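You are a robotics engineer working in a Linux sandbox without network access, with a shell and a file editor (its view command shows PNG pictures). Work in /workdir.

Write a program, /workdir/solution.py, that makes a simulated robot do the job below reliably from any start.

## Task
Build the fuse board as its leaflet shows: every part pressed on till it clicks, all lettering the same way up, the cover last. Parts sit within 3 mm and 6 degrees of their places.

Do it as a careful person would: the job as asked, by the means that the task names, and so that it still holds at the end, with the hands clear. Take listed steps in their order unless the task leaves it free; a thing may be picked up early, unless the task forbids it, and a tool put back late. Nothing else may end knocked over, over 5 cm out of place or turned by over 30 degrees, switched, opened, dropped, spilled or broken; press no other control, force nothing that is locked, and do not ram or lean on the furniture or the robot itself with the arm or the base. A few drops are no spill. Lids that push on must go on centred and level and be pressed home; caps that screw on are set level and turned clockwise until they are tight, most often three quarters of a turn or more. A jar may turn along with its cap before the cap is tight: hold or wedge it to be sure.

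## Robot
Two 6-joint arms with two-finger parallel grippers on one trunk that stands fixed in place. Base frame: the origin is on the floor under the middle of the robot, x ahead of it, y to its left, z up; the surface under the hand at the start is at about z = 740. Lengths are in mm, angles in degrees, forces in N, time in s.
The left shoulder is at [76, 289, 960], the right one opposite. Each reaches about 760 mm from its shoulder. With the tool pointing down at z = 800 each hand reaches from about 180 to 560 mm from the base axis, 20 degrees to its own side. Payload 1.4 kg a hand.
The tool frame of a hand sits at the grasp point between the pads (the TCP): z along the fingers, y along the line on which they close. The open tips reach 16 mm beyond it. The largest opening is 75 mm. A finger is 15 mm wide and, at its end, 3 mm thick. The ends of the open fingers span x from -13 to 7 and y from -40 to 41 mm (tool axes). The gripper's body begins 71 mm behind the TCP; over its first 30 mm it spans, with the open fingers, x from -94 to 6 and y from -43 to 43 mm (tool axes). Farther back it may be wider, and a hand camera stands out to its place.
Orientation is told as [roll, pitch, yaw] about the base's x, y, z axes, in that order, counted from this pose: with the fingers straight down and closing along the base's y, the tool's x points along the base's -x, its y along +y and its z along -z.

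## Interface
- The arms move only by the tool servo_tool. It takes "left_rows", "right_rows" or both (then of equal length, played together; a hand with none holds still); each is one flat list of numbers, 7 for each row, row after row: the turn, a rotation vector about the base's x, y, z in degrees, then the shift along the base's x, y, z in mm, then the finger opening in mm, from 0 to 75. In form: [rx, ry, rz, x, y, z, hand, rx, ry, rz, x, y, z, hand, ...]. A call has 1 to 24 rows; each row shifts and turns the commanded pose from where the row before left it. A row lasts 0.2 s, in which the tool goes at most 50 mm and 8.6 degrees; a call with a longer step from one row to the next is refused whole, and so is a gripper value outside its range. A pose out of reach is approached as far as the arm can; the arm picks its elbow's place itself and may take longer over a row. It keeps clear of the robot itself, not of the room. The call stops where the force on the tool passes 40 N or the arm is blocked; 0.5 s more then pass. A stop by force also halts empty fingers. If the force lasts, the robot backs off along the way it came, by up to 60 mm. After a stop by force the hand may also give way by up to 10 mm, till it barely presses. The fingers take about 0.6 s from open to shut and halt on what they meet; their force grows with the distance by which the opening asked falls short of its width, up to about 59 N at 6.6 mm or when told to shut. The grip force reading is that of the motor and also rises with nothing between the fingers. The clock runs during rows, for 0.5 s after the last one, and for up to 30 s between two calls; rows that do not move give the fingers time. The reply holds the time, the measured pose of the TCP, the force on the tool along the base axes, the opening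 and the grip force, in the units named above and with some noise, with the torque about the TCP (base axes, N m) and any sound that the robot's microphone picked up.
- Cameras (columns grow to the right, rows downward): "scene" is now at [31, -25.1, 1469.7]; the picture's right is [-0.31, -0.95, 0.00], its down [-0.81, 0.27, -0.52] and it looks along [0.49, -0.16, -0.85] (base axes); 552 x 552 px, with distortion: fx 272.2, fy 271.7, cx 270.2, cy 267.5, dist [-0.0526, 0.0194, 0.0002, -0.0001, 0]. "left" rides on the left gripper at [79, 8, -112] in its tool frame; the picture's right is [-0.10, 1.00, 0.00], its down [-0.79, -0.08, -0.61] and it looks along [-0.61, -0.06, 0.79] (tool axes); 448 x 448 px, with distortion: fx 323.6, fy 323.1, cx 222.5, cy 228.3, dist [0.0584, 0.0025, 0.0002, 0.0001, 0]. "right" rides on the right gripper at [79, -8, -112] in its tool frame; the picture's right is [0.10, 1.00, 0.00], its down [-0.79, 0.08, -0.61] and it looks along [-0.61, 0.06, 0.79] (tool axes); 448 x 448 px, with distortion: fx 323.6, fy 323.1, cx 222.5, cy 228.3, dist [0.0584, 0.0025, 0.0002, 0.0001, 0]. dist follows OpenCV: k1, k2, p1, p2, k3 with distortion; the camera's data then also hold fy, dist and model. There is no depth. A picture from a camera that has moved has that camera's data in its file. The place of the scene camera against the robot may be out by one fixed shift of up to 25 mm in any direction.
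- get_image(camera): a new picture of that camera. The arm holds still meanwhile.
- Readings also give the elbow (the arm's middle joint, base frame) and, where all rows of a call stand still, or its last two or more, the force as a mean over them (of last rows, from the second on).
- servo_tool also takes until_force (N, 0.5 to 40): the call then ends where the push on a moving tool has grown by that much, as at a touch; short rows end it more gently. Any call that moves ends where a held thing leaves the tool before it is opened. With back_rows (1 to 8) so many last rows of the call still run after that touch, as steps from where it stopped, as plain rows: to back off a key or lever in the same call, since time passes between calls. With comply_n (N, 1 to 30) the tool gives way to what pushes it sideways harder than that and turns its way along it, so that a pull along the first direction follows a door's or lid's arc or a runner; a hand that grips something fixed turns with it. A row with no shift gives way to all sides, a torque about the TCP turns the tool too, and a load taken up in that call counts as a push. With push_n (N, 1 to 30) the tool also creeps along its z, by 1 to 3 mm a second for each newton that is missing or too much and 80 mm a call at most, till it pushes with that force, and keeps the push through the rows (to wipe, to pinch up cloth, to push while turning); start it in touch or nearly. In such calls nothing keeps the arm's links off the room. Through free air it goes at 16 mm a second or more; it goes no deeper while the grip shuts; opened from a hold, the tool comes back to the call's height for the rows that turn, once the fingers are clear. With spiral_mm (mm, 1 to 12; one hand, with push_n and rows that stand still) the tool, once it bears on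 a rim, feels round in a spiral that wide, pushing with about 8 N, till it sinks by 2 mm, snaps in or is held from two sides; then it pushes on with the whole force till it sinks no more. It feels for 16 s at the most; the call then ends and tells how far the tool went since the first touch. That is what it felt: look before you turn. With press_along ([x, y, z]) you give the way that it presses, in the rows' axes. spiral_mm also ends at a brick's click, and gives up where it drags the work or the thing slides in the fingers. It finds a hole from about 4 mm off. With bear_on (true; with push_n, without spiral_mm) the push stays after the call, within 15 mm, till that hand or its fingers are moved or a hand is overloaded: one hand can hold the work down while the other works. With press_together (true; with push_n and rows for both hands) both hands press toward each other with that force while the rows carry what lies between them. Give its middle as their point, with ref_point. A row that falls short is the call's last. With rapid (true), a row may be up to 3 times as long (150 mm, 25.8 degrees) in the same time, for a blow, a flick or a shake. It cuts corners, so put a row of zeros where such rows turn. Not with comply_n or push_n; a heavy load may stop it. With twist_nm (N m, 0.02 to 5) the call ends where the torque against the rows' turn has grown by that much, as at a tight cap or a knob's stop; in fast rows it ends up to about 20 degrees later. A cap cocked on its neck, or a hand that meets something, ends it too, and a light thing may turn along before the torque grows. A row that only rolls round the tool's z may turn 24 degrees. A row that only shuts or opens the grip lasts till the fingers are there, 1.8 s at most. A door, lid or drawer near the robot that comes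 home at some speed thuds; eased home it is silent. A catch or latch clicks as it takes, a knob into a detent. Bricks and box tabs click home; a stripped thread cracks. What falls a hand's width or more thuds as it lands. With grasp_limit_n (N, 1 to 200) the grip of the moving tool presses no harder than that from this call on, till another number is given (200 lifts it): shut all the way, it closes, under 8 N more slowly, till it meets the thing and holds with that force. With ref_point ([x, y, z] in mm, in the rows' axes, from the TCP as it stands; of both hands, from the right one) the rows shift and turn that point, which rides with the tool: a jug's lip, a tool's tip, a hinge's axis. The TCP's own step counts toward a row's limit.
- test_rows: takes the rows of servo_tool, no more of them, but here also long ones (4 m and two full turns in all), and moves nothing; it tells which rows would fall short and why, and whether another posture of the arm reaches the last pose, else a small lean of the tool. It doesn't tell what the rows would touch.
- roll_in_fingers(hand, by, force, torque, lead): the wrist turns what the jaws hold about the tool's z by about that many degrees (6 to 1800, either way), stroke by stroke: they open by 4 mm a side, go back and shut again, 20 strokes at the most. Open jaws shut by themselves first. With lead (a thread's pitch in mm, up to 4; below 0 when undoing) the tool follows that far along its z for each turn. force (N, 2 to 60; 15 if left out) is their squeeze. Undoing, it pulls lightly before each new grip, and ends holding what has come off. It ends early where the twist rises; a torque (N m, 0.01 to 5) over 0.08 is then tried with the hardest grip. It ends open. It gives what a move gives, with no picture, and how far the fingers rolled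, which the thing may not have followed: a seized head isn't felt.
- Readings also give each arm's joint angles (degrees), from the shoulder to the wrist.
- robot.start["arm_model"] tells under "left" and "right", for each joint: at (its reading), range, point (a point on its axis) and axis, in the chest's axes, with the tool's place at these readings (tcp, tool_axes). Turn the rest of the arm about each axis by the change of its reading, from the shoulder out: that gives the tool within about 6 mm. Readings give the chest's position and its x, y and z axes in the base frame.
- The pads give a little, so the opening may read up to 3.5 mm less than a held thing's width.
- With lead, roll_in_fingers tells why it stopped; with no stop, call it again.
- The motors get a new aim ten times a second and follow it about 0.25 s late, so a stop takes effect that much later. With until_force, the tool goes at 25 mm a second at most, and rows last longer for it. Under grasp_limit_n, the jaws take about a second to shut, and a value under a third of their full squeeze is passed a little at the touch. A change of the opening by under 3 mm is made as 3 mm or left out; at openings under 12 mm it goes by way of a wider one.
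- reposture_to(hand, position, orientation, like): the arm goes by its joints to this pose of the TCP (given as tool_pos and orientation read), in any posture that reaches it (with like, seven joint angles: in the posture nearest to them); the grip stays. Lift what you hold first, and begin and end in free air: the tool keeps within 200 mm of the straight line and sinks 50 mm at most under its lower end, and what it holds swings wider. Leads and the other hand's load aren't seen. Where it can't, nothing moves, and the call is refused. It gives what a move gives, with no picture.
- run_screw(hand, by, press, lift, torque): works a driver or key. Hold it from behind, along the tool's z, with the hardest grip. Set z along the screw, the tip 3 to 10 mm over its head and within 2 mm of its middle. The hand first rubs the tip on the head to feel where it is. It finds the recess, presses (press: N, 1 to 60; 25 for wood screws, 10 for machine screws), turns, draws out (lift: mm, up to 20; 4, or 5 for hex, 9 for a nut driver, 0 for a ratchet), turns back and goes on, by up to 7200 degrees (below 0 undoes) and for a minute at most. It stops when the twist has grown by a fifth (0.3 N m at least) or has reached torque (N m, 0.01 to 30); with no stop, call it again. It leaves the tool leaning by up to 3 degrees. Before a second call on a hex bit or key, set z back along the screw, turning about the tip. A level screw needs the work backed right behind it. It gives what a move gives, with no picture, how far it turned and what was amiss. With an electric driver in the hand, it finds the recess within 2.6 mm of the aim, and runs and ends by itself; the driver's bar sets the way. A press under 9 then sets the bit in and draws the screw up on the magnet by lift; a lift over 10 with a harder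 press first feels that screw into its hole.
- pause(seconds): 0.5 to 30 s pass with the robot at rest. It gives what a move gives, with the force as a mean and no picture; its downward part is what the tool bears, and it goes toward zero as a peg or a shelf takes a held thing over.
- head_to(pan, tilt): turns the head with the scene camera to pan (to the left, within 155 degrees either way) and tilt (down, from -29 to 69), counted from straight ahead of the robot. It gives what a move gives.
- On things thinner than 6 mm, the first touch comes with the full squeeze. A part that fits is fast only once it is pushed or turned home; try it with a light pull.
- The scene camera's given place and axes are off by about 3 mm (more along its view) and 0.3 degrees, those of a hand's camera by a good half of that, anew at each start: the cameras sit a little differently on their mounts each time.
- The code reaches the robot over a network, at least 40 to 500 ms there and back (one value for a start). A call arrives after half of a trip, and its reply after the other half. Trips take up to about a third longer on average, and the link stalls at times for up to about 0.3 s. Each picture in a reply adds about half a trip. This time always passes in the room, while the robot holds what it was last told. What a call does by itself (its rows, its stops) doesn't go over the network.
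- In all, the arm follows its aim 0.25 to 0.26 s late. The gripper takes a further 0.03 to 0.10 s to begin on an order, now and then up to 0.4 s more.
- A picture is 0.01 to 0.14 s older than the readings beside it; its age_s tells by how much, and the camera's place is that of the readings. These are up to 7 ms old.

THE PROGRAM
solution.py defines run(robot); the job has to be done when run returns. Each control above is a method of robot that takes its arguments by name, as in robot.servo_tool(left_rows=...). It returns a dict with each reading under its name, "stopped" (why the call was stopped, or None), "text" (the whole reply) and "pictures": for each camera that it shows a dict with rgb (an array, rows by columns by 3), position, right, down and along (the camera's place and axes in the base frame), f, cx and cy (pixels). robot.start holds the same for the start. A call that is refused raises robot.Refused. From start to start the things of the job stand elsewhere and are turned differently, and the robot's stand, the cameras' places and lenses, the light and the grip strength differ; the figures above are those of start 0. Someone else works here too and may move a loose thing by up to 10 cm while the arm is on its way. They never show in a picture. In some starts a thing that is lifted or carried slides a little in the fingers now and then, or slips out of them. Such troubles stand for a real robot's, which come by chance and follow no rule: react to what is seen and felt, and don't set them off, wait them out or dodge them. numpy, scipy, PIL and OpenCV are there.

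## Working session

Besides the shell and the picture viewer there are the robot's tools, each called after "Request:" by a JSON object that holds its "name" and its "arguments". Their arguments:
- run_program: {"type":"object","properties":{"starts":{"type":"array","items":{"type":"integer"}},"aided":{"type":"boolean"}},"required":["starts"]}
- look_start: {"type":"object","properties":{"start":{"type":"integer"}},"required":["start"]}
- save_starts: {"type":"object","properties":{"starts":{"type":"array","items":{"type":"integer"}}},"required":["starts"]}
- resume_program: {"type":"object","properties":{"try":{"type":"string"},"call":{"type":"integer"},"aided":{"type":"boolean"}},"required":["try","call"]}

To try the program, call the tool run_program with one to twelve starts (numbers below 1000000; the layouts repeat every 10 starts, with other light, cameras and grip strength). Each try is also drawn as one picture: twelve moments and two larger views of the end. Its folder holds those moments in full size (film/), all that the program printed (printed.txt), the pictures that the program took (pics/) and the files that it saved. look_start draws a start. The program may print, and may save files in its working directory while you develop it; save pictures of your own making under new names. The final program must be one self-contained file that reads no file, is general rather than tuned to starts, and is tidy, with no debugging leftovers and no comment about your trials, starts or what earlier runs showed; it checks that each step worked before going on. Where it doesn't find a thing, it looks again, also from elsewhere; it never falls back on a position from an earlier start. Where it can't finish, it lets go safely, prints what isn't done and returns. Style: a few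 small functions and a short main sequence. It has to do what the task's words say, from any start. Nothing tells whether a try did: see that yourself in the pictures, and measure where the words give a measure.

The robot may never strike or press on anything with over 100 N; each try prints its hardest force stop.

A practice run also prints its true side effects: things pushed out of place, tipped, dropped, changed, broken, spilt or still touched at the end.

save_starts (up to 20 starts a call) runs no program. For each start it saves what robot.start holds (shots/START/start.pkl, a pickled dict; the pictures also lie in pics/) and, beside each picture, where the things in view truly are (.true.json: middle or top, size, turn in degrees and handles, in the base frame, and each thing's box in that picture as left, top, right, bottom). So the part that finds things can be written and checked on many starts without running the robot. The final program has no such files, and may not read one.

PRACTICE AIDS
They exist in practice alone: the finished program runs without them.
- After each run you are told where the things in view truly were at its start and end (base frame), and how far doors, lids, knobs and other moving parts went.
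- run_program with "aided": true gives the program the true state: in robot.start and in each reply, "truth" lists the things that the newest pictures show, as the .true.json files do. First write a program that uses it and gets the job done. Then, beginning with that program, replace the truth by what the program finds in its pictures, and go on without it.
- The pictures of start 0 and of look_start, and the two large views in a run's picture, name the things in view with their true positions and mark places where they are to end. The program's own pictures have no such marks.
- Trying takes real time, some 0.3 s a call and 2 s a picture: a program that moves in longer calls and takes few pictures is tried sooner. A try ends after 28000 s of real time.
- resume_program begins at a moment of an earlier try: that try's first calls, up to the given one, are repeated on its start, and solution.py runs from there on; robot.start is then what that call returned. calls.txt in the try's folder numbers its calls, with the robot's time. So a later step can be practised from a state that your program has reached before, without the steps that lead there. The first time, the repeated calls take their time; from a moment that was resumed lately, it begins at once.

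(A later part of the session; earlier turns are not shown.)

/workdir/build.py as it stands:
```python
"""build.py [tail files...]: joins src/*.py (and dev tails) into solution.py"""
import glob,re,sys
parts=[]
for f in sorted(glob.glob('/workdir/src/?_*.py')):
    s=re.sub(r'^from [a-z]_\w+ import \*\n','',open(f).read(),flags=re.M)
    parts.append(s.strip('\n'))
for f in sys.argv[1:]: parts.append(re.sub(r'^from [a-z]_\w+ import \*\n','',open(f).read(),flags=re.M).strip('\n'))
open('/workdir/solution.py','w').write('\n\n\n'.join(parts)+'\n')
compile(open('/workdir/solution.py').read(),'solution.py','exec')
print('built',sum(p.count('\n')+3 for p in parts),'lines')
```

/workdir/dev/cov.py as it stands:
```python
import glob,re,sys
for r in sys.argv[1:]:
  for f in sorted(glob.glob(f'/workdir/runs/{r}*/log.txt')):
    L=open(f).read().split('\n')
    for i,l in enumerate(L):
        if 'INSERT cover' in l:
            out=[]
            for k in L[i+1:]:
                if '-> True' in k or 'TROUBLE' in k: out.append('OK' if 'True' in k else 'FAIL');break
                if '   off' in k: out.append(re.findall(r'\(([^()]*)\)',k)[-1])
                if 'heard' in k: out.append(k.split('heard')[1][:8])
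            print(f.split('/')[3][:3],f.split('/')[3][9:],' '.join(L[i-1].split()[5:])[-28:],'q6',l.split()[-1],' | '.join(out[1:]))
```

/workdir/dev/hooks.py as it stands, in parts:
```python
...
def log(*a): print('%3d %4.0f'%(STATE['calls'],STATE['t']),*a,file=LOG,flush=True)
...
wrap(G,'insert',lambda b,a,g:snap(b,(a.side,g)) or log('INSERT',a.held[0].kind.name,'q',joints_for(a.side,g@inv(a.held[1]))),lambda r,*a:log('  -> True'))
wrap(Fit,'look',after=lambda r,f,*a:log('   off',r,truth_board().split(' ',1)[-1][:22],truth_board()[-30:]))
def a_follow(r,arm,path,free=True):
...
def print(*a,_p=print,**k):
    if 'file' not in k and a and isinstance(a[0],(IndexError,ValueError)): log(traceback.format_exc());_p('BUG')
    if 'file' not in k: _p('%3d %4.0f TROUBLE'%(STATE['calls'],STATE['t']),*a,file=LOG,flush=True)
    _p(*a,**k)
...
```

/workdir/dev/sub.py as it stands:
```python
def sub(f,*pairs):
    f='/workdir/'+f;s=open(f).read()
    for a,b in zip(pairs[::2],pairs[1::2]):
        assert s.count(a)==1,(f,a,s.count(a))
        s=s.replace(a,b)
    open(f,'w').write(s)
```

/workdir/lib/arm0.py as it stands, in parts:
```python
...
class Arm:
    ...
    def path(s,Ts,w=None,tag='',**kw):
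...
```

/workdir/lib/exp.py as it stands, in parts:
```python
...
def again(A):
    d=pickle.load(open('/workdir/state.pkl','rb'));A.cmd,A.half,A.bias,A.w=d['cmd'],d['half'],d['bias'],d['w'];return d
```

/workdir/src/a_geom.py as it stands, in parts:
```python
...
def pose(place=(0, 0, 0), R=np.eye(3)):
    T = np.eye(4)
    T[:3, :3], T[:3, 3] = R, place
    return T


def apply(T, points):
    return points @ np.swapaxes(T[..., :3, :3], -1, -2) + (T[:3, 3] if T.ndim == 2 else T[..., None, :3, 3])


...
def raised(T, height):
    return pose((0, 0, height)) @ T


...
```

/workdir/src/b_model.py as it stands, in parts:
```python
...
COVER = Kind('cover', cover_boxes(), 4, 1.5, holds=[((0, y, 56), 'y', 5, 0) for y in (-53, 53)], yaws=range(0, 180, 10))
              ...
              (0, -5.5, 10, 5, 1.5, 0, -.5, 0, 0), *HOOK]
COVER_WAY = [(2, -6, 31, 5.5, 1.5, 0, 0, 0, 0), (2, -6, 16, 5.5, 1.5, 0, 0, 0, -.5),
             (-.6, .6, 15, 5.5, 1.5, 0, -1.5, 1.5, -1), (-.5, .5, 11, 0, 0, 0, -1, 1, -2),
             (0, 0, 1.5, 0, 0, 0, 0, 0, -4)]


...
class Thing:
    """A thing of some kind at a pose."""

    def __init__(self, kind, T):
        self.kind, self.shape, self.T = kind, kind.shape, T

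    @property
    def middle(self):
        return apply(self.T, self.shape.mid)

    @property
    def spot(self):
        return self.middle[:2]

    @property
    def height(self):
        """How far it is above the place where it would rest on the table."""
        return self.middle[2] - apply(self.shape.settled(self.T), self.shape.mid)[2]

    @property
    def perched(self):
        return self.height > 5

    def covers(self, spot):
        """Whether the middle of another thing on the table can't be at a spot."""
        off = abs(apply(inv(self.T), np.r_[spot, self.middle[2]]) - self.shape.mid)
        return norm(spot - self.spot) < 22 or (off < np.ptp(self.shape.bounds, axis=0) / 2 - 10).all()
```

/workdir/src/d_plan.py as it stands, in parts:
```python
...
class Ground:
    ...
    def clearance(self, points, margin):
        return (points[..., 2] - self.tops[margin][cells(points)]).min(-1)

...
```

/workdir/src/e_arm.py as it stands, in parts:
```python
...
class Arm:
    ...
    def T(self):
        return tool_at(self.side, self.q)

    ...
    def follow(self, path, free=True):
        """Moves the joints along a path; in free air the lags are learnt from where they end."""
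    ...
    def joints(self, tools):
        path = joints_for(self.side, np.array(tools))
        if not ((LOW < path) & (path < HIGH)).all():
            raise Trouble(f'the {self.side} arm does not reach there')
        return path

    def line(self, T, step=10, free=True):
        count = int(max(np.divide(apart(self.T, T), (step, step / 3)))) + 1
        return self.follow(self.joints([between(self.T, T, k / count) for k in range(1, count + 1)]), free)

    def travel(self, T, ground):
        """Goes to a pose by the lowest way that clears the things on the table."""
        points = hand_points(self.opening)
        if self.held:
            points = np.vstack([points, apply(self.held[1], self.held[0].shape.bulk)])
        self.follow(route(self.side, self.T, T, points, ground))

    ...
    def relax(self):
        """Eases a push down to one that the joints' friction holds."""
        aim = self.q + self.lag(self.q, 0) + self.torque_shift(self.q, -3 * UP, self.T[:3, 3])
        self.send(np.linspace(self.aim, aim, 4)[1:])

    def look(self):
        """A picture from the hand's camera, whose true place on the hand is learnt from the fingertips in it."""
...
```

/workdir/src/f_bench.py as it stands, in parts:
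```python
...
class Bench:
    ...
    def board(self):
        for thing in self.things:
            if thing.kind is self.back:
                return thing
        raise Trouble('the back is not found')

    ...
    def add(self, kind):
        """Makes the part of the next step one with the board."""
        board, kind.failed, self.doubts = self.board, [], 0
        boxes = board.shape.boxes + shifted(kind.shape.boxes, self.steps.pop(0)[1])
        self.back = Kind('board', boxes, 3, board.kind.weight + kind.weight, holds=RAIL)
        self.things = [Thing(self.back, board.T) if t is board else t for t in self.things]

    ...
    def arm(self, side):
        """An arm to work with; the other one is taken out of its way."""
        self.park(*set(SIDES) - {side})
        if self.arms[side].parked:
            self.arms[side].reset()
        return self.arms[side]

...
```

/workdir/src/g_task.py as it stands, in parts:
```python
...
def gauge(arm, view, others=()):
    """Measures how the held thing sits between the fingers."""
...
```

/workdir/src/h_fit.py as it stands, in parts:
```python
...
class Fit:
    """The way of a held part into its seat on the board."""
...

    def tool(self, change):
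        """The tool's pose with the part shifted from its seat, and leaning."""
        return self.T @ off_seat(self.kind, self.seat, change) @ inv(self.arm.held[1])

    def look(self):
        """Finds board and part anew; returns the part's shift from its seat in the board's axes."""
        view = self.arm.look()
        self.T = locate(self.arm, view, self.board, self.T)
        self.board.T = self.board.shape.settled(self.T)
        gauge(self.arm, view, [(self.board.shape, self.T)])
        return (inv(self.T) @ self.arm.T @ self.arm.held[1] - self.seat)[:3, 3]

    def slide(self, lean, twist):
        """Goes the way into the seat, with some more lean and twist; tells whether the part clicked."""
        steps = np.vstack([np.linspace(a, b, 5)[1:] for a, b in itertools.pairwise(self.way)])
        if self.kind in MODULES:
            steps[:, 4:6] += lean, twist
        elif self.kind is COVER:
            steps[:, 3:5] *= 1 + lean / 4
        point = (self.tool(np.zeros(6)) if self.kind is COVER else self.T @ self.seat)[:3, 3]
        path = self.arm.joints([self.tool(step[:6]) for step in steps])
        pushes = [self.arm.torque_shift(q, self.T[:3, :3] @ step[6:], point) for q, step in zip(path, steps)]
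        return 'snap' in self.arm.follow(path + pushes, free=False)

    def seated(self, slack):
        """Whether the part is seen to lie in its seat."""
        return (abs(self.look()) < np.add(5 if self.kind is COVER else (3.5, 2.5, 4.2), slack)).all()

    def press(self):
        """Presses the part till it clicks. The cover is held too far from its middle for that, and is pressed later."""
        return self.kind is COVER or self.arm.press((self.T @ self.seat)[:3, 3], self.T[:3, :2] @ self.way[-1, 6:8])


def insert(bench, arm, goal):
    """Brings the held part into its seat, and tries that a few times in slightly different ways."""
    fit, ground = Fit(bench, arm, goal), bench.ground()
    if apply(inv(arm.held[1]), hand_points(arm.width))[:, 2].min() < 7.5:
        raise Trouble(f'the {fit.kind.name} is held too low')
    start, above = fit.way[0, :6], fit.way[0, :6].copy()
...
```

```bash
cd /workdir && python3 dev/cov.py 04 05 06 | cut -c1-230
```

```text
041 60  1.4 -0.6 1.4 -0.1 1.2 -0.3] q6 91.3] 1.6,-1.6,33 y-180 t6 | 0.0,0.0,13 y179 t0 | OK
041 61 [ 2.1 -0.2 -1.4 0.1 0.3 0. ] q6 -61.1] -1.6,-4.2,35 y-179 t4 | -2.1,0.8,17 y-180 t0 | OK
041 62 [ 0. 1. 0.3 -0.5 -0. 0.1] q6 91.5] 1.5,-2.4,33 y-180 t4 | 0.2,1.0,13 y-180 t0 | OK
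041 63 [ 2.7 0.1 0.9 0. -0.2 -0. ] q6 -76.5] 4.1,0.1,33 y1 t5 | -0.8,1.2,12 y0 t1 | OK
041 64 0.7 -0.6 -0.6 0.1 -0.1 -0.1] q6 94.9] -1.5,-1.6,33 y1 t6 | 0.0,0.0,13 y0 t0 | OK
041 65 [ 2.7 -0.5 1.1 -0. 0. -0.1] q6 -92.2] 1.8,-0.9,30 y0 t6 | 0.5,0.9,13 y0 t0 | OK
041 67 0.7 -0.1 0.7 -0.5 -0.2 -0.1] q6 -73.4] 0.3,-3.1,35 y1 t5 | 0.2,1.0,13 y0 t1 | 0.3,-3.1,33 y0 t3 | -0.8,5.3,27 y0 t0 | 1.3,-3.4,34 y0 t3 | -0.6,6.3,26 y0 t1 | 2.5,-2.6,35 y0 t3 | 0.4,1.9,27 y-1 t0 | FAIL
041 67 [-1.1 1.1 0.2 0.2 -0.4 -0.1] q6 91.8] 2.2,-3.6,37 y0 t4 | 0.2,1.0,13 y0 t0 | OK
041 68 1.2 -0.1 -0.3 -0.5 -0.2 0.1] q6 -82.6] 2.9,-0.9,33 y-180 t4 | 0.3,1.0,13 y-180 t0 | OK
041 69 [ 3.1 0.3 1.2 0.1 0.5 -0.1] q6 -62.6] 2.1,-1.9,33 y-180 t5 | -0.0,1.0,13 y-180 t0 | OK
044 70 [ 3. -0.3 1.3 0.1 -0.1 -0.2] q6 -87.6] 0.3,-2.2,33 y0 t5 | -0.9,0.3,12 y0 t1 | OK
044 71  1.3 -0.3 -0.6 0.1 0.1 -0.1] q6 -81.8] -0.2,-1.0,34 y-180 t4 | -0.1,4.1,26 y179 t1 | 0.1,-4.1,32 y-180 t3 | -3.1,4.7,27 y-180 t0 | 0.4,-3.1,34 y-180 t3 | -0.1,4.1,27 y179 t1 | 1.5,-2.4,35 y-180 t3 | 0.8,3.9,27 y179 t1 | FAI
044 71 [ 2.2 -0. 1.4 -0.1 0.4 -0.1] q6 -81.5] 1.7,-1.4,35 y-180 t5 | 0.0,0.0,13 y-180 t0 | OK
044 73 [ 2.5 0. 1.2 0.3 0.3 -0.1] q6 -75.8] 0.7,-2.1,34 y0 t5 | 0.0,0.0,12 y0 t1 | OK
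044 74 [ 2. -0. -0.6 0.1 0.1 0. ] q6 -69.6] 0.3,-2.2,35 y-179 t5 | 0.0,0.0,13 y-180 t0 | OK
044 77 [ 0.1 1.3 0.4 0. -0.3 0.1] q6 90.2] 3.7,-1.9,34 y-1 t4 | 0.0,0.0,13 y0 t0 | OK
044 78 -0.8 0.6 1.2 -0.1 -0.1 -0.1] q6 89.7] 1.9,-0.4,35 y-180 t4 | -1.0,0.2,13 y-180 t1 | OK
045 80 0.4 -0.4 -1.1 -0.1 0.9 -0.1] q6 86.8] 1.7,-3.9,30 y-180 t6 | -0.9,0.4,13 y-180 t0 | OK
045 81 [-0.1 0.3 0.1 -0.2 0.2 -0. ] q6 -60.3] -0.5,-6.1,33 y-180 t4 | -1.1,0.9,13 y179 t0 | OK
045 82 [-1.4 0. -0.2 0.5 -0.3 0.4] q6 90.4] 2.5,-6.7,33 y-180 t4 | 0.2,1.0,13 y-180 t0 | OK
045 83 [ 1.8 -0.5 0.5 0.1 0.3 0.1] q6 -74.6] 6.1,-4.5,33 y1 t5 | 0.0,0.0,12 y1 t1 | OK
045 84 [ 1.3 0. -0.2 -0. 0. -0.1] q6 95.2] -1.9,-5.7,34 y1 t6 | 1.0,-0.3,12 y0 t1 | OK
045 85 [-0.4 -0.4 2.2 -0. -0.4 0.1] q6 -76.7] 1.7,-4.7,35 y1 t5 | -1.0,0.3,12 y1 t1 | OK
045 86  1.2 -0.6 0.7 -0.1 0.2 -0.3] q6 -81.4] -0.1,-4.1,35 y-180 t4 | 0.0,0.0,13 y179 t0 | OK
045 87 [ 1.4 0.9 0.5 -0.3 -0.2 0. ] q6 95.9] 3.0,-6.6,34 y0 t4 | 0.2,1.0,13 y0 t1 | OK
045 88 .4 -0.2 -1.2 -0.4 -0.5 -0. ] q6 -78.5] 1.3,-6.6,35 y-180 t4 | 1.0,-0.3,13 y179 t0 | OK
045 90 -0.4 1.1 0.7 -0.2 -0.6 -0. ] q6 82.1] -0.1,-3.2,29 y0 t7 | 0.9,-0.4,12 y0 t1 | OK
045 91 [ 0.5 -0.4 -0.3 0. 0.2 -0.1] q6 -61.7] -0.4,-7.1,34 y-179 t4 | -0.1,1.0,13 y-180 t0 | OK
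052 105 [ 1.8 -1. 1. 0. 1.3 -0.3] q6 85.4] 1.8,-3.8,32 y-180 t6 | 0.9,-0.3,13 y179 t1 | OK
052 110  0.7 -0.2 1.6 -0.2 0.8 -0.2] q6 86.1] 0.2,-2.2,28 y-179 t7 | 0.0,0.0,13 y-180 t0 | OK
052 114 [ 1.5 -0.6 -0.2 0.1 0.2 0.1] q6 ] -0.4,-5.1,33 y0 t5 | 0.0,0.0,12 y0 t1 | OK
052 116 [ 0.7 -0. 0.5 0.1 0. 0.2] q6 -78.7] -3.1,-4.4,35 y-180 t4 | -0.7,1.2,12 y-180 t1 | OK
052 119 [ 1.8 -0.5 1. 0. 0. 0.1] q6 -61.7] 0.3,-6.0,34 y-180 t4 | 0.0,0.0,12 y-180 t0 | OK
052 150 [ 1.8 -0.9 1. 0. 0.7 -0.6] q6 88.7] -0.4,-4.1,33 y179 t6 | -0.6,1.3,13 y-180 t0 | OK
052 161 [ 2.2 -0.5 0.7 0.2 0.3 -0.2] q6 ] 0.3,-5.0,33 y-180 t5 | 0.0,0.0,13 y-180 t0 | OK
052 195  0.6 -0.3 1.6 -0.5 1.8 -0.6] q6 ] 3.5,-3.6,34 y-180 t6 | -0.8,1.1,13 y-180 t0 | OK
052 197 [-0.9 0.8 2.1 -1.2 1.7 -0.2] q6 97.5] 3.9,-6.8,39 y-1 t3 | 0.0,0.0,12 y-1 t1 | OK
052 204 [ 1.7 0.1 0.7 -0. 0.1 0.1] q6 98.4] 0.2,-3.2,33 y0 t6 | 1.0,-0.2,13 y0 t0 | OK
052 218 [-1.5 0.7 0.5 -0.1 -0.1 0.1] q6 88.5] 2.3,-6.8,32 y-180 t4 | 0.0,0.0,13 y-180 t0 | OK
052 89 [ 3. -0.4 0.5 0.1 -0. -0.2] q6 ] 0.5,-4.4,33 y-1 t6 | 0.0,0.0,13 y0 t0 | OK
054 306 [ 0.6 -1. 0.7 -0.1 0.6 -0.2] q6 89.2] 1.2,-5.3,35 y0 t4 | 0.0,0.0,13 y0 t0 | OK
054 307 [-0.3 0.7 1.1 0.1 -0.1 0.3] q6 89.2] 3.9,-5.1,35 y0 t4 | 0.2,1.0,13 y1 t0 | OK
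058 307 [ 0.2 0.1 1.8 -1. 1.4 -0.1] q6 ] 2.9,-6.6,36 y0 t3 | 0.2,1.0,12 y0 t1 | OK
060 307 [-1.5 0.8 0.4 0.4 -0.8 0.3] q6 91.8] 3.4,-9.7,32 y0 t4 | 0.0,0.0,12 y0 t1 | OK
062 307 [-0.6 0.8 2.1 0.1 -0.1 -0.2] q6 92.6] 3.1,-5.6,31 y0 t5 | -2.3,4.5,27 y0 t0 | -2.2,-0.5,36 y-3 t2 | -0.1,4.1,26 y0 t1 | 0.6,-6.3,33 y0 t4 | 0.9,3.9,26 y-1 t0 | -1.0,-3.9,33 y-1 t3 | -2.2,3.6,27 y0 t0 | FAIL
062 307 [ 0.4 0.2 2.6 -0.4 -0.1 0.1] q6 -81.3] 0.0,-3.2,35 y0 t5 | -0.6,1.3,13 y-1 t0 | OK
```

```bash
cd /workdir && python3 dev/callmap.py 062 1000 1100 | head -20; cat dev/callmap.py; ls runs/062*/snaps | head -30; cat dev/resume.txt; cat dev/truth.py | head -30
```

```text
459 265 1000_right=116 1005_right=125 1007_right=129 1009_right=131 1023_scene=135 1024_right=137 1029_right=146 1031_right=150 1045_scene=152 1046_right=163 1051_right=166 1053_right=169 1055_right=173 1057_right=175 1070_scene=177 1071_right=179 1076_right=181 1078_right=185 1080_right=187 1093_scene=196 1094_right=200 1100_right=202
import sys,glob
r=glob.glob('/workdir/runs/'+sys.argv[1]+'*')[0]
calls=[l.split()[0] for l in open(r+'/calls.txt') if 'get_image' in l]
pics=sorted((f.split('/')[-1][:-4] for f in glob.glob(r+'/pics/*.png') if not f.split('/')[-1].startswith('000')),key=lambda s:int(s.split('_')[0]))
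print(len(calls),len(pics),' '.join(f'{p}={c}' for p,c in zip(pics,calls) if int(sys.argv[2])<=int(p.split('_')[0])<=int(sys.argv[3])))
1121_3617.9.pkl
263_2210.3.pkl
302_2290.1.pkl
543_2685.4.pkl
557_2714.8.pkl
6_1785.7.pkl
040_start57 530
from b_model import *
KIND={'fuse board back':BACK,'fuse board cover':COVER,'blue neutral bar':NEUTRAL,'green earth bar':EARTH,'main isolator':MAIN,'fault current breaker':FAULT,'yellow lever breaker':B25,'blue lever breaker':B20,'black lever breaker':B16,'green lever breaker':B6,'fuse board leaflet':LEAFLET}
np.set_printoptions(precision=1,suppress=True,linewidth=170)
def true_pose(k,o):
    rest=np.eye(3);yaw=o['yaw']
    if o['tilt']>60:
        if k in(NEUTRAL,EARTH):rest=rot(90,0,0)
        else:rest=rot(0,-90,0);yaw+=180
    return k.shape.resting(rest,np.array([o['centre'][:2]]),[yaw])[0]
def true_things(truth):
    return [Thing(KIND[o['name']],true_pose(KIND[o['name']],o)) for o in truth if o['name'] in KIND]
def yaw_of(T): return np.degrees(np.arctan2(T[1,0],T[0,0]))
def six(T): return np.r_[T[:3,3],rotvec(T[:3,:3])]
```

```bash
cd /workdir && grep -n "2210\.\|2207\.\|2220\." runs/062*/calls.txt | cut -c1-120; head -3 runs/062*/calls.txt | cut -c1-200; for s in 110 197 218; do f=$(ls -d runs/052_start$s); grep "INSERT cover" $f/log.txt; ls $f/snaps | sort -n | tail -4; done
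```

```text
1042:1042 2210.3 s servo_tool
1043:1043 2210.6 s get_image
1 1.0 s reposture_to
2 2.1 s reposture_to
3 7.1 s servo_tool
697 1404 INSERT cover q [ 18.4  31.7 102.1  48.3  90.1  86.1]
665_1347.6.pkl
684_1381.1.pkl
697_1403.5.pkl
707_1423.2.pkl
696 1499 INSERT cover q [ 13.8  31.3 101.2  46.2  90.   97.5]
658_1421.8.pkl
683_1474.2.pkl
696_1499.3.pkl
707_1523.2.pkl
675 1442 INSERT cover q [ 16.8  25.  112.6  42.1  90.4  88.5]
648_1390.7.pkl
662_1417.4.pkl
675_1442.0.pkl
686_1465.0.pkl
```

```bash
cd /workdir && cat > dev/x11.py <<'E'
# cover trials: ways x perturbations
OLD=COVER_WAY
NEW=[(3,-6,31,4.5,1.5,0,0,0,0),(3,-6,16,4.5,1.5,0,0,0,-.5),(-.6,-6,15,4.5,1.5,0,-1.5,0,-1),(-.6,-5,13,4.5,0,0,-1,0,-1.5),
     (-.5,.6,13,4.5,0,0,-.5,2,-1.5),(0,.5,9,2,0,0,0,1.5,-2),(0,0,1.5,0,0,0,0,0,-4)]
PERT=[(0,0,0,0,0,0),(0,0,0,0,0,1),(0,0,0,0,0,-1),(2,0,0,0,0,0),(-2,0,0,0,0,0),(0,2,0,0,0,0),(0,-2,0,0,0,0),(0,0,0,-1.5,0,0),(0,0,0,1.5,0,0),(0,0,0,0,1,0),(0,0,0,0,-1,0),(0,0,2.5,0,0,0),(0,0,-2.5,0,0,0)]
WAYS=dict(new=NEW,old=OLD)
def insert(bench,arm,goal):
    fit,ground=Fit(bench,arm,goal),bench.ground()
    above=fit.way[0,:6].copy();above[2]=max(above[2]+10,8-ground.clearance(apply(goal,arm.held[0].shape.bulk),16))
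    arm.travel(fit.tool(above),ground);fit.look();arm.line(fit.tool(above))
    for name,way in WAYS.items():
        res=[]
        for p in PERT:
            fit.way=np.array(way,float);start=fit.way[0,:6].copy()
            arm.line(fit.tool(start+(0,0,12,0,0,0)));arm.line(fit.tool(start));fit.look()
            fit.way[:,:6]+=p
            fit.slide(0,0);off=fit.look();ok=off[2]<5
            log('TRIAL',name,p,ok,off);res.append('+' if ok else '(%.0f,%.0f)'%tuple(off[:2]))
            arm.relax()
            if not ok: arm.line(pose(fit.T[:3,1]*(-4-off[1]))@raised(arm.T,2),5,free=False)
            arm.line(raised(arm.T,26 if ok else 15),5,free=False)
            if bench.clicks!=10: print('clicks',bench.clicks);raise SystemExit
        print(name,*res)
    raise SystemExit
E
echo "062_start307 263
052_start110 697
052_start197 696
052_start218 675" > dev/resume.txt
python3 build.py dev/truth.py dev/hooks.py dev/x11.py; for s in 110:1403.5 197:1499.3 218:1442.0; do grep -A1 " ${s#*:} s" runs/052_start${s%:*}/calls.txt; done
```

```text
built 1858 lines
696 1403.5 s servo_tool
697 1403.6 s get_image
695 1499.3 s servo_tool
696 1499.8 s get_image
674 1442.0 s servo_tool
675 1442.2 s get_image
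```

Request:
{"name": "resume_program", "arguments": {"try": "062_start307", "call": 1043, "aided": true}}

```text
start 307: the program ran to its end; ended at 2604 s after 203 calls; force stops 0; side effects: wf cover is still touched; picture: runs/063_start307/film.png
truly, at the start (base frame, mm): fuse board back middle [494.0, -150.0, 752.0], turned 1.0 degrees; blue neutral bar middle [333.0, -211.0, 746.0], turned -89.0 degrees; green earth bar middle [321.0, -3.0, 746.0], turned -167.0 degrees; main isolator middle [585.0, -462.0, 758.0], turned 102.0 degrees; fault current breaker middle [569.0, -316.0, 758.0], turned 20.0 degrees; yellow lever breaker middle [456.0, -19.0, 778.0], turned -83.0 degrees; blue lever breaker middle [558.0, 104.0, 778.0], turned -113.0 degrees; black lever breaker middle [591.0, -12.0, 778.0], turned -107.0 degrees; black lever breaker middle [418.0, 74.0, 778.0], turned -66.0 degrees; green lever breaker middle [719.0, 132.0, 778.0], turned -63.0 degrees; green lever breaker middle [517.0, 46.0, 778.0], turned -101.0 degrees; fuse board cover middle [370.0, -415.0, 771.0], turned 82.0 degrees; screw foot middle [405.0, 330.0, 766.0], turned -90.0 degrees; screw foot middle [485.0, 330.0, 766.0], turned -90.0 degrees; thick pine block middle [445.0, 370.0, 753.0], turned -90.0 degrees; screw foot middle [405.0, 410.0, 766.0], turned -90.0 degrees
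truly, at the end (base frame, mm): fuse board back middle [471.0, -169.0, 752.0], turned -79.0 degrees; blue neutral bar middle [522.0, -114.0, 757.0], turned -79.0 degrees; green earth bar middle [538.0, -202.0, 757.0], turned -80.0 degrees; main isolator middle [458.0, -98.0, 783.0], turned -79.0 degrees; fault current breaker middle [465.0, -133.0, 783.0], turned -79.0 degrees; yellow lever breaker middle [470.0, -160.0, 783.0], turned -80.0 degrees; blue lever breaker middle [473.0, -178.0, 783.0], turned -80.0 degrees; black lever breaker middle [479.0, -213.0, 783.0], turned -81.0 degrees; black lever breaker middle [476.0, -195.0, 783.0], turned -80.0 degrees; green lever breaker middle [486.0, -248.0, 783.0], turned -80.0 degrees; green lever breaker middle [483.0, -231.0, 783.0], turned -80.0 degrees; fuse board cover middle [472.0, -169.0, 809.0], turned -80.0 degrees; screw foot middle [405.0, 410.0, 766.0], turned -90.0 degrees; screw foot middle [405.0, 330.0, 766.0], turned -90.0 degrees; thick pine block middle [445.0, 370.0, 753.0], turned -90.0 degrees; screw foot middle [485.0, 410.0, 766.0], turned -90.0 degrees
new + + + + + + + + + + + + +
old + + (2,3) (-0,-0) + + + (-2,4) + (-0,0) + + +
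calls 466 t 2603.6 cpu 12
```

```bash
cd /workdir && python3 - <<'E'
s=open('dev/x11.py').read()
s=s.replace("WAYS=dict(new=NEW,old=OLD)","""PERT=PERT+[tuple(np.round(p,1)) for p in np.random.default_rng(1).normal(0,(2,2,2,1.2,.8,.9),(14,6))]
WAYS=dict(new=NEW)""").replace("'(%.0f,%.0f)'%tuple(off[:2])","'(%.0f,%.0f %s)'%(*off[:2],np.array(p))")
open('dev/x11.py','w').write(s)
E
python3 build.py dev/truth.py dev/hooks.py dev/x11.py
```

```text
built 1859 lines
```

Request:
{"name": "resume_program", "arguments": {"try": "052_start110", "call": 697, "aided": true}}

```text
start 110: the program ran to its end; ended at 1695 s after 164 calls; force stops 0; side effects: wf cover is still touched; picture: runs/064_start110/film.png
truly, at the start (base frame, mm): fuse board back middle [454.0, -106.0, 752.0], turned 174.0 degrees; blue neutral bar middle [355.0, -254.0, 746.0], turned 179.0 degrees; green earth bar middle [474.0, -263.0, 746.0], turned -151.0 degrees; main isolator middle [581.0, -471.0, 758.0], turned -115.0 degrees; fault current breaker middle [586.0, -358.0, 758.0], turned 96.0 degrees; yellow lever breaker middle [358.0, 87.0, 778.0], turned -67.0 degrees; blue lever breaker middle [517.0, 88.0, 778.0], turned -87.0 degrees; black lever breaker middle [508.0, 35.0, 778.0], turned -103.0 degrees; black lever breaker middle [382.0, 20.0, 778.0], turned -101.0 degrees; green lever breaker middle [594.0, 204.0, 778.0], turned -80.0 degrees; green lever breaker middle [441.0, 187.0, 778.0], turned -61.0 degrees; fuse board cover middle [370.0, -433.0, 771.0], turned -88.0 degrees; screw foot middle [405.0, 330.0, 766.0], turned -90.0 degrees; screw foot middle [485.0, 330.0, 766.0], turned -90.0 degrees; thick pine block middle [445.0, 370.0,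 753.0], turned -90.0 degrees; screw foot middle [405.0, 410.0, 766.0], turned -90.0 degrees
truly, at the end (base frame, mm): fuse board back middle [432.0, -125.0, 752.0], turned 111.0 degrees; main isolator middle [459.0, -192.0, 783.0], turned 112.0 degrees; fault current breaker middle [446.0, -158.0, 783.0], turned 112.0 degrees; yellow lever breaker middle [436.0, -133.0, 783.0], turned 112.0 degrees; blue lever breaker middle [429.0, -116.0, 783.0], turned 111.0 degrees; black lever breaker middle [416.0, -83.0, 783.0], turned 111.0 degrees; black lever breaker middle [423.0, -100.0, 783.0], turned 111.0 degrees; green lever breaker middle [403.0, -49.0, 783.0], turned 111.0 degrees; green lever breaker middle [410.0, -66.0, 783.0], turned 111.0 degrees; fuse board cover middle [436.0, -124.0, 812.0], turned -69.0 degrees; screw foot middle [405.0, 410.0, 766.0], turned -90.0 degrees; screw foot middle [405.0, 330.0, 766.0], turned -90.0 degrees; thick pine block middle [445.0, 370.0, 753.0], turned -90.0 degrees; screw foot middle [485.0, 410.0, 766.0], turned -90.0 degrees; screw foot middle [485.0, 330.0, 766.0], turned -90.0 degrees; fuse board leaflet middle [753.0, -192.0, 873.0], turned -92.0 degrees
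clicks 8
calls 861 t 1694.6 cpu 14
```

Request:
{"name": "resume_program", "arguments": {"try": "052_start218", "call": 675, "aided": true}}

```text
start 218: the program ran to its end; ended at 1512 s after 36 calls; force stops 0; side effects: wf cover is still touched; picture: runs/065_start218/film.png
truly, at the start (base frame, mm): fuse board back middle [409.0, -131.0, 752.0], turned -85.0 degrees; blue neutral bar middle [544.0, -35.0, 746.0], turned -70.0 degrees; green earth bar middle [272.0, -206.0, 746.0], turned -108.0 degrees; main isolator middle [539.0, -502.0, 758.0], turned -68.0 degrees; fault current breaker middle [501.0, -314.0, 758.0], turned 124.0 degrees; yellow lever breaker middle [269.0, 92.0, 778.0], turned -104.0 degrees; blue lever breaker middle [425.0, 80.0, 778.0], turned -73.0 degrees; black lever breaker middle [527.0, 45.0, 778.0], turned -80.0 degrees; black lever breaker middle [419.0, 22.0, 778.0], turned -93.0 degrees; green lever breaker middle [472.0, 156.0, 778.0], turned -63.0 degrees; green lever breaker middle [375.0, 162.0, 778.0], turned -98.0 degrees; fuse board cover middle [329.0, -420.0, 771.0], turned -101.0 degrees; screw foot middle [355.0, 410.0, 766.0], turned -90.0 degrees; screw foot middle [435.0, 410.0, 766.0], turned -90.0 degrees; thick pine block middle [395.0, 370.0, 753.0], turned -90.0 degrees; screw foot middle [355.0, 330.0, 766.0], turned -90.0 degrees
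truly, at the end (base frame, mm): fuse board back middle [431.0, -150.0, 752.0], turned -75.0 degrees; main isolator middle [412.0, -81.0, 784.0], turned -74.0 degrees; fault current breaker middle [422.0, -115.0, 784.0], turned -74.0 degrees; yellow lever breaker middle [429.0, -141.0, 784.0], turned -74.0 degrees; blue lever breaker middle [433.0, -159.0, 784.0], turned -75.0 degrees; black lever breaker middle [443.0, -194.0, 784.0], turned -76.0 degrees; black lever breaker middle [438.0, -176.0, 784.0], turned -75.0 degrees; green lever breaker middle [452.0, -228.0, 784.0], turned -75.0 degrees; green lever breaker middle [448.0, -211.0, 784.0], turned -76.0 degrees; fuse board cover middle [432.0, -151.0, 791.0], turned 105.0 degrees; screw foot middle [355.0, 410.0, 766.0], turned -90.0 degrees; screw foot middle [355.0, 330.0, 766.0], turned -90.0 degrees; thick pine block middle [395.0, 370.0, 753.0], turned -90.0 degrees; screw foot middle [435.0, 410.0, 766.0], turned -90.0 degrees; screw foot middle [435.0, 330.0, 766.0], turned -90.0 degrees; fuse board leaflet middle [734.0, -85.0, 873.0], turned -100.0 degrees
clicks 9
calls 711 t 1512.3 cpu 3
```

```bash
cd /workdir && grep -h "TRIAL\|heard" runs/064*/log.txt | cut -c1-200; echo; cut -c1-220 runs/065*/log.txt | grep -v match | tail -32
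```

```text
706 1422 TRIAL new (0, 0, 0, 0, 0, 0) True [-0.4  0.7  1. ]
714 1436 TRIAL new (0, 0, 0, 0, 0, 1) True [-0.4  0.5  1.1]
722 1450 TRIAL new (0, 0, 0, 0, 0, -1) False [-1.1 -1.6  5.2]
731 1465 TRIAL new (2, 0, 0, 0, 0, 0) True [-1.  -0.6  1.3]
739 1479 TRIAL new (-2, 0, 0, 0, 0, 0) True [-1.  -0.2  0.8]
747 1493 TRIAL new (0, 2, 0, 0, 0, 0) True [-1.1  0.3  0.3]
755 1507 TRIAL new (0, -2, 0, 0, 0, 0) True [-0.9  0.4 -0. ]
763 1521 TRIAL new (0, 0, 0, -1.5, 0, 0) True [-1.  -0.4 -0.1]
771 1535 TRIAL new (0, 0, 0, 1.5, 0, 0) True [-1.4  0.2  0.1]
779 1550 TRIAL new (0, 0, 0, 0, 1, 0) True [-0.8  1.   0.5]
787 1564 TRIAL new (0, 0, 0, 0, -1, 0) True [-0.9  0.7  0.4]
795 1578 TRIAL new (0, 0, 2.5, 0, 0, 0) True [-1.1 -0.3  0.2]
803 1592 TRIAL new (0, 0, -2.5, 0, 0, 0) True [-0.4  0.3  0.3]
811 1606 TRIAL new (np.float64(0.7), np.float64(1.6), np.float64(0.7), np.float64(-1.6), np.float64(0.7), np.float64(0.4)) True [-0.8 -0.4  0.3]
819 1620 TRIAL new (np.float64(-1.1), np.float64(1.2), np.float64(0.7), np.float64(0.4), np.float64(0.0), np.float64(0.5)) True [-0.3 -0.2  0.3]
827 1634 TRIAL new (np.float64(-1.5), np.float64(-0.3), np.float64(-1.0), np.float64(0.7), np.float64(0.0), np.float64(-0.3)) True [-1.3  0.1  0.9]
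835 1648 TRIAL new (np.float64(-1.6), np.float64(-0.5), np.float64(0.0), np.float64(-0.3), np.float64(1.0), np.float64(0.9)) True [-0.7  0.4  0.6]
843 1662 TRIAL new (np.float64(-5.4), np.float64(-3.8), np.float64(-0.3), np.float64(-0.5), np.float64(0.2), np.float64(0.2)) True [-1.7 -0.6  0.1]
851 1677 TRIAL new (np.float64(4.2), np.float64(-2.2), np.float64(-0.8), np.float64(2.5), np.float64(0.5), np.float64(0.6)) True [-0.8  1.   1.6]
859 1691 TRIAL new (np.float64(-1.0), np.float64(-3.3), np.float64(0.3), np.float64(0.1), np.float64(-1.0), np.float64(-0.6)) True [-0.9 -0.3  0.7]
861 1695    !! servo_tool ['heard: pop, pop'] None

679 1452       follow 1 1 r cover err [-0.5 -0.7 -0.7] [-0.11 -0.05  0.24 -0.13 -0.05 -0.04] F [-6.7, -2.9, -3.2]
680 1454       follow 3 1 r cover err [-1.7  0.4 -0.8] [ 0.11  0.25 -0.16  0.47 -0.08 -0.03] F [-1.4, -0.1, 0.5]
681 1456       follow 2 1 r cover err [ 0.1 -1.4 -0.4] [-0.13  0.16 -0.18  0.27  0.2  -0.08] F [0.9, 0.3, 1.3]
682 1456    off [ 1.  -2.6 29.7] [431.0, -149.0] y-75 t 0) fuse (2.6,-5.9,35 y-180 t4)
684 1463       follow 24 0 r cover err [6.2 2.  6.5] [-0.11 -0.51 -0.94  0.17 -0.27 -0.31] F [-5.4, -0.8, 0.6]
685 1463    off [1.2 0.3 0.4] [431.0, -149.0] y-75 t 0) fuse (1.0,-0.3,13 y-180 t0)
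685 1463 TRIAL new (0, 0, 0, 0, 0, 0) True [1.2 0.3 0.4]
687 1468       follow 6 0 r cover err [ 0.3 -0.5 -1.9] [-0.09  0.61 -0.39  0.28  0.01  0.03] F [0.9, 1.2, -5.7]
688 1469       follow 2 1 r cover err [ 0.8  0.4 -0.7] [ 0.18  0.53 -0.62  0.39  0.34 -0.3 ] F [5.7, 3.4, -1.4]
689 1471       follow 2 1 r cover err [-0.5  0.3  0. ] [ 0.15  0.08 -0.16  0.29  0.16  0.08] F [-0.3, 0.6, 0.6]
690 1471    off [ 1.1 -3.7 31.4] [431.0, -149.0] y-75 t 0) fuse (3.3,-7.1,36 y-180 t4)
692 1478       follow 24 0 r cover err [4.9 2.7 6.8] [-0.11 -0.71 -0.69  0.13 -0.58 -0.32] F [-7.5, -1.9, 1.4]
693 1478    off [ 1.9  0.9 -0.2] [431.0, -149.0] y-75 t 0) fuse (1.0,-0.3,13 y-180 t1)
693 1478 TRIAL new (0, 0, 0, 0, 0, 1) True [ 1.9  0.9 -0.2]
695 1483       follow 6 0 r cover err [-0.6 -0.3 -1.8] [-0.02  0.28  0.06 -0.03  0.    0.1 ] F [-0.1, -0.4, -6.3]
696 1484       follow 2 1 r cover err [ 0.2  0.6 -0.9] [ 0.14  0.3  -0.21  0.04  0.1  -0.23] F [5.9, 3.2, -2.3]
697 1486       follow 2 1 r cover err [-1.4  0.3 -1.3] [ 0.08  0.02  0.31 -0.19 -0.08  0.01] F [0.6, 0.2, 1.1]
698 1486    off [-1.8 -5.4 31.7] [431.0, -149.0] y-75 t 0) fuse (1.1,-7.5,35 y-180 t4)
700 1493       follow 24 0 r cover err [4.9 1.5 7.5] [-0.1  -0.89 -0.66  0.14 -0.13 -1.04] F [-7.9, -1.9, 1.8]
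701 1493    off [0.6 1.3 1. ] [431.0, -149.0] y-75 t 0) fuse (1.0,-0.3,13 y-180 t1)
701 1493 TRIAL new (0, 0, 0, 0, 0, -1) True [0.6 1.3 1. ]
703 1498       follow 6 0 r cover err [-1.2 -0.6 -1.1] [-0.03  0.19  0.01  0.17  0.   -0.2 ] F [0.0, 0.4, -6.7]
704 1499       follow 2 1 r cover err [0.1 0.2 0.5] [ 0.11  0.06 -0.24  0.23  0.17 -0.21] F [7.4, 3.0, -1.6]
705 1501       follow 2 1 r cover err [ 0.2  0.2 -0.1] [ 0.07  0.2  -0.25  0.21  0.07 -0.04] F [-0.7, 0.9, 1.7]
706 1501    off [ 2.2 -4.1 30.5] [431.0, -149.0] y-75 t 0) fuse (3.3,-7.1,38 y-180 t2)
708 1508       follow 24 0 r cover err [4.8 2.8 7.8] [-0.06 -1.11 -0.38 -0.2  -0.47 -0.7 ] F [-8.4, -1.9, 1.5]
709 1508    off [0.7 0.7 1.5] [431.0, -149.0] y-75 t t0) fuse (1.2,0.7,12 y-180 t1)
709 1508 TRIAL new (2, 0, 0, 0, 0, 0) True [0.7 0.7 1.5]
711 1512    !! servo_tool ['heard: pop'] None
711 1512       follow 6 0 r cover err [ -0.1  -0.7 -17.2] [-0.11  2.26  1.02 -2.5  -0.   -0.13] F [-0.3, 0.9, -14.7]
711 1512 TROUBLE clicks 9
711 1512 TROUBLE calls 711 t 1512.3 cpu 3
```

```bash
cd /workdir && python3 - <<'E'
import sys;sys.path.insert(0,'dev')
from sub import sub
sub('src/b_model.py',
"""COVER_WAY = [(2, -6, 31, 5.5, 1.5, 0, 0, 0, 0), (2, -6, 16, 5.5, 1.5, 0, 0, 0, -.5),
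             (-.6, .6, 15, 5.5, 1.5, 0, -1.5, 1.5, -1), (-.5, .5, 11, 0, 0, 0, -1, 1, -2),
             (0, 0, 1.5, 0, 0, 0, 0, 0, -4)]
""","""COVER_WAY = [(3, -6, 31, 4.5, 1.5, 0, 0, 0, 0), (3, -6, 16, 4.5, 1.5, 0, 0, 0, -.5),
             (-.6, -6, 15, 4.5, 1.5, 0, -1.5, 0, -1), (-.6, -5, 13, 4.5, 0, 0, -1, 0, -1.5),
             (-.5, .6, 13, 4.5, 0, 0, -.5, 2, -1.5), (0, .5, 9, 2, 0, 0, 0, 1.5, -2),
             (0, 0, 3, -1, -1, 0, 0, 0, -2), (0, 0, 2, 0, 1, 0, 0, 0, -3), (0, 0, 1.5, 0, 0, 0, 0, 0, -4)]
""")
sub('src/h_fit.py',
"""    def tool(self, change):""",
"""    @property
    def shift(self):
        \"\"\"The part's shift from its seat in the board's axes.\"\"\"
        return (inv(self.T) @ self.arm.T @ self.arm.held[1] - self.seat)[:3, 3]

    def tool(self, change):""",
"""        \"\"\"Finds board and part anew; returns the part's shift from its seat in the board's axes.\"\"\"
""","""        \"\"\"Finds board and part anew.\"\"\"
""",
"""        gauge(self.arm, view, [(self.board.shape, self.T)])
        return (inv(self.T) @ self.arm.T @ self.arm.held[1] - self.seat)[:3, 3]
""","""        gauge(self.arm, view, [(self.board.shape, self.T)])
""",
"""            steps[:, 4:6] += lean, twist
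        elif self.kind is COVER:
            steps[:, 3:5] *= 1 + lean / 4
""","""            steps[:, 4:6] += lean, twist
""",
"""        return (abs(self.look()) < np.add(5 if self.kind is COVER else (3.5, 2.5, 4.2), slack)).all()
""","""        self.look()
        return (abs(self.shift) < np.add((5, 5, 7) if self.kind is COVER else (3.5, 2.5, 4.2), slack)).all()
""",
"""        return self.kind is COVER or self.arm.press((self.T @ self.seat)[:3, 3], self.T[:3, :2] @ self.way[-1, 6:8])
""","""        return self.kind is COVER or self.arm.press((self.T @ self.seat)[:3, 3], self.T[:3, :2] @ self.way[-1, 6:8])

    def back_off(self):
        \"\"\"Lifts the part off again. The cover is first drawn out from under the levers.\"\"\"
        self.arm.relax()
        aside = pose(self.T[:3, 1] * (-6 - self.shift[1]) * (self.kind is COVER)) @ self.arm.T
        self.arm.follow(self.arm.joints([raised(aside, z) for z in np.linspace(0, self.way[0, 2] - 5, 5)]), free=False)
""",
"""        arm.relax()
        arm.line(raised(arm.T, start[2] - 5), 5, free=False)
""","""        fit.back_off()
""")
sub('dev/hooks.py',"log('   off',r,","log('   off',f.shift,")
s=open('dev/x11.py').read()
s=s.replace("WAYS=dict(new=NEW)","WAYS=dict(new=COVER_WAY)").replace("off=fit.look();","fit.look();off=fit.shift;")
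a=s.index("            arm.relax()");b=s.index("            if bench.clicks")
s=s[:a]+"            fit.back_off()\n"+s[b:]
open('dev/x11.py','w').write(s)
E
python3 build.py dev/truth.py dev/hooks.py dev/x11.py
```

```text
built 1866 lines
```

Request:
{"name": "resume_program", "arguments": {"try": "052_start110", "call": 697, "aided": true}}

```text
start 110: the program ran to its end; ended at 1824 s after 219 calls; force stops 0; side effects: wf cover is still touched; picture: runs/066_start110/film.png
truly, at the start (base frame, mm): fuse board back middle [454.0, -106.0, 752.0], turned 174.0 degrees; blue neutral bar middle [355.0, -254.0, 746.0], turned 179.0 degrees; green earth bar middle [474.0, -263.0, 746.0], turned -151.0 degrees; main isolator middle [581.0, -471.0, 758.0], turned -115.0 degrees; fault current breaker middle [586.0, -358.0, 758.0], turned 96.0 degrees; yellow lever breaker middle [358.0, 87.0, 778.0], turned -67.0 degrees; blue lever breaker middle [517.0, 88.0, 778.0], turned -87.0 degrees; black lever breaker middle [508.0, 35.0, 778.0], turned -103.0 degrees; black lever breaker middle [382.0, 20.0, 778.0], turned -101.0 degrees; green lever breaker middle [594.0, 204.0, 778.0], turned -80.0 degrees; green lever breaker middle [441.0, 187.0, 778.0], turned -61.0 degrees; fuse board cover middle [370.0, -433.0, 771.0], turned -88.0 degrees; screw foot middle [405.0, 330.0, 766.0], turned -90.0 degrees; screw foot middle [485.0, 330.0, 766.0], turned -90.0 degrees; thick pine block middle [445.0, 370.0, 753.0], turned -90.0 degrees; screw foot middle [405.0, 410.0, 766.0], turned -90.0 degrees
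truly, at the end (base frame, mm): fuse board back middle [437.0, -123.0, 752.0], turned 111.0 degrees; main isolator middle [463.0, -190.0, 783.0], turned 112.0 degrees; fault current breaker middle [450.0, -156.0, 783.0], turned 111.0 degrees; yellow lever breaker middle [441.0, -131.0, 783.0], turned 111.0 degrees; blue lever breaker middle [434.0, -114.0, 783.0], turned 111.0 degrees; black lever breaker middle [421.0, -81.0, 783.0], turned 110.0 degrees; black lever breaker middle [428.0, -98.0, 783.0], turned 111.0 degrees; green lever breaker middle [408.0, -47.0, 783.0], turned 111.0 degrees; green lever breaker middle [415.0, -64.0, 783.0], turned 111.0 degrees; fuse board cover middle [440.0, -123.0, 809.0], turned -69.0 degrees; screw foot middle [405.0, 410.0, 766.0], turned -90.0 degrees; screw foot middle [405.0, 330.0, 766.0], turned -90.0 degrees; thick pine block middle [445.0, 370.0, 753.0], turned -90.0 degrees; screw foot middle [485.0, 410.0, 766.0], turned -90.0 degrees; fuse board leaflet middle [753.0, -192.0, 873.0], turned -92.0 degrees; screw foot middle [485.0, 330.0, 766.0], turned -90.0 degrees
new + + + + + + + + + + + + + + + + + + (4,-13 [ 4.2 -2.2 -0.8  2.5  0.5  0.6]) + + + + + + + +
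calls 916 t 1824.0 cpu 13
```

Request:
{"name": "resume_program", "arguments": {"try": "052_start218", "call": 675, "aided": true}}

```text
start 218: the program ran to its end; ended at 1680 s after 116 calls; force stops 0; side effects: wf cover is still touched; picture: runs/067_start218/film.png
truly, at the start (base frame, mm): fuse board back middle [409.0, -131.0, 752.0], turned -85.0 degrees; blue neutral bar middle [544.0, -35.0, 746.0], turned -70.0 degrees; green earth bar middle [272.0, -206.0, 746.0], turned -108.0 degrees; main isolator middle [539.0, -502.0, 758.0], turned -68.0 degrees; fault current breaker middle [501.0, -314.0, 758.0], turned 124.0 degrees; yellow lever breaker middle [269.0, 92.0, 778.0], turned -104.0 degrees; blue lever breaker middle [425.0, 80.0, 778.0], turned -73.0 degrees; black lever breaker middle [527.0, 45.0, 778.0], turned -80.0 degrees; black lever breaker middle [419.0, 22.0, 778.0], turned -93.0 degrees; green lever breaker middle [472.0, 156.0, 778.0], turned -63.0 degrees; green lever breaker middle [375.0, 162.0, 778.0], turned -98.0 degrees; fuse board cover middle [329.0, -420.0, 771.0], turned -101.0 degrees; screw foot middle [355.0, 410.0, 766.0], turned -90.0 degrees; screw foot middle [435.0, 410.0, 766.0], turned -90.0 degrees; thick pine block middle [395.0, 370.0, 753.0], turned -90.0 degrees; screw foot middle [355.0, 330.0, 766.0], turned -90.0 degrees
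truly, at the end (base frame, mm): fuse board back middle [428.0, -152.0, 755.0], turned -76.0 degrees; main isolator middle [412.0, -82.0, 786.0], turned -75.0 degrees; fault current breaker middle [420.0, -117.0, 786.0], turned -76.0 degrees; yellow lever breaker middle [427.0, -143.0, 786.0], turned -76.0 degrees; blue lever breaker middle [431.0, -161.0, 786.0], turned -77.0 degrees; black lever breaker middle [439.0, -196.0, 786.0], turned -77.0 degrees; black lever breaker middle [435.0, -178.0, 786.0], turned -77.0 degrees; green lever breaker middle [448.0, -231.0, 786.0], turned -77.0 degrees; green lever breaker middle [444.0, -213.0, 786.0], turned -77.0 degrees; fuse board cover middle [430.0, -152.0, 794.0], turned 104.0 degrees; screw foot middle [355.0, 410.0, 766.0], turned -90.0 degrees; screw foot middle [355.0, 330.0, 766.0], turned -90.0 degrees; thick pine block middle [395.0, 370.0, 753.0], turned -90.0 degrees; screw foot middle [435.0, 410.0, 766.0], turned -90.0 degrees; screw foot middle [435.0, 330.0, 766.0], turned -90.0 degrees; fuse board leaflet middle [734.0, -85.0, 873.0], turned -100.0 degrees
clicks 9
calls 791 t 1679.6 cpu 7
```

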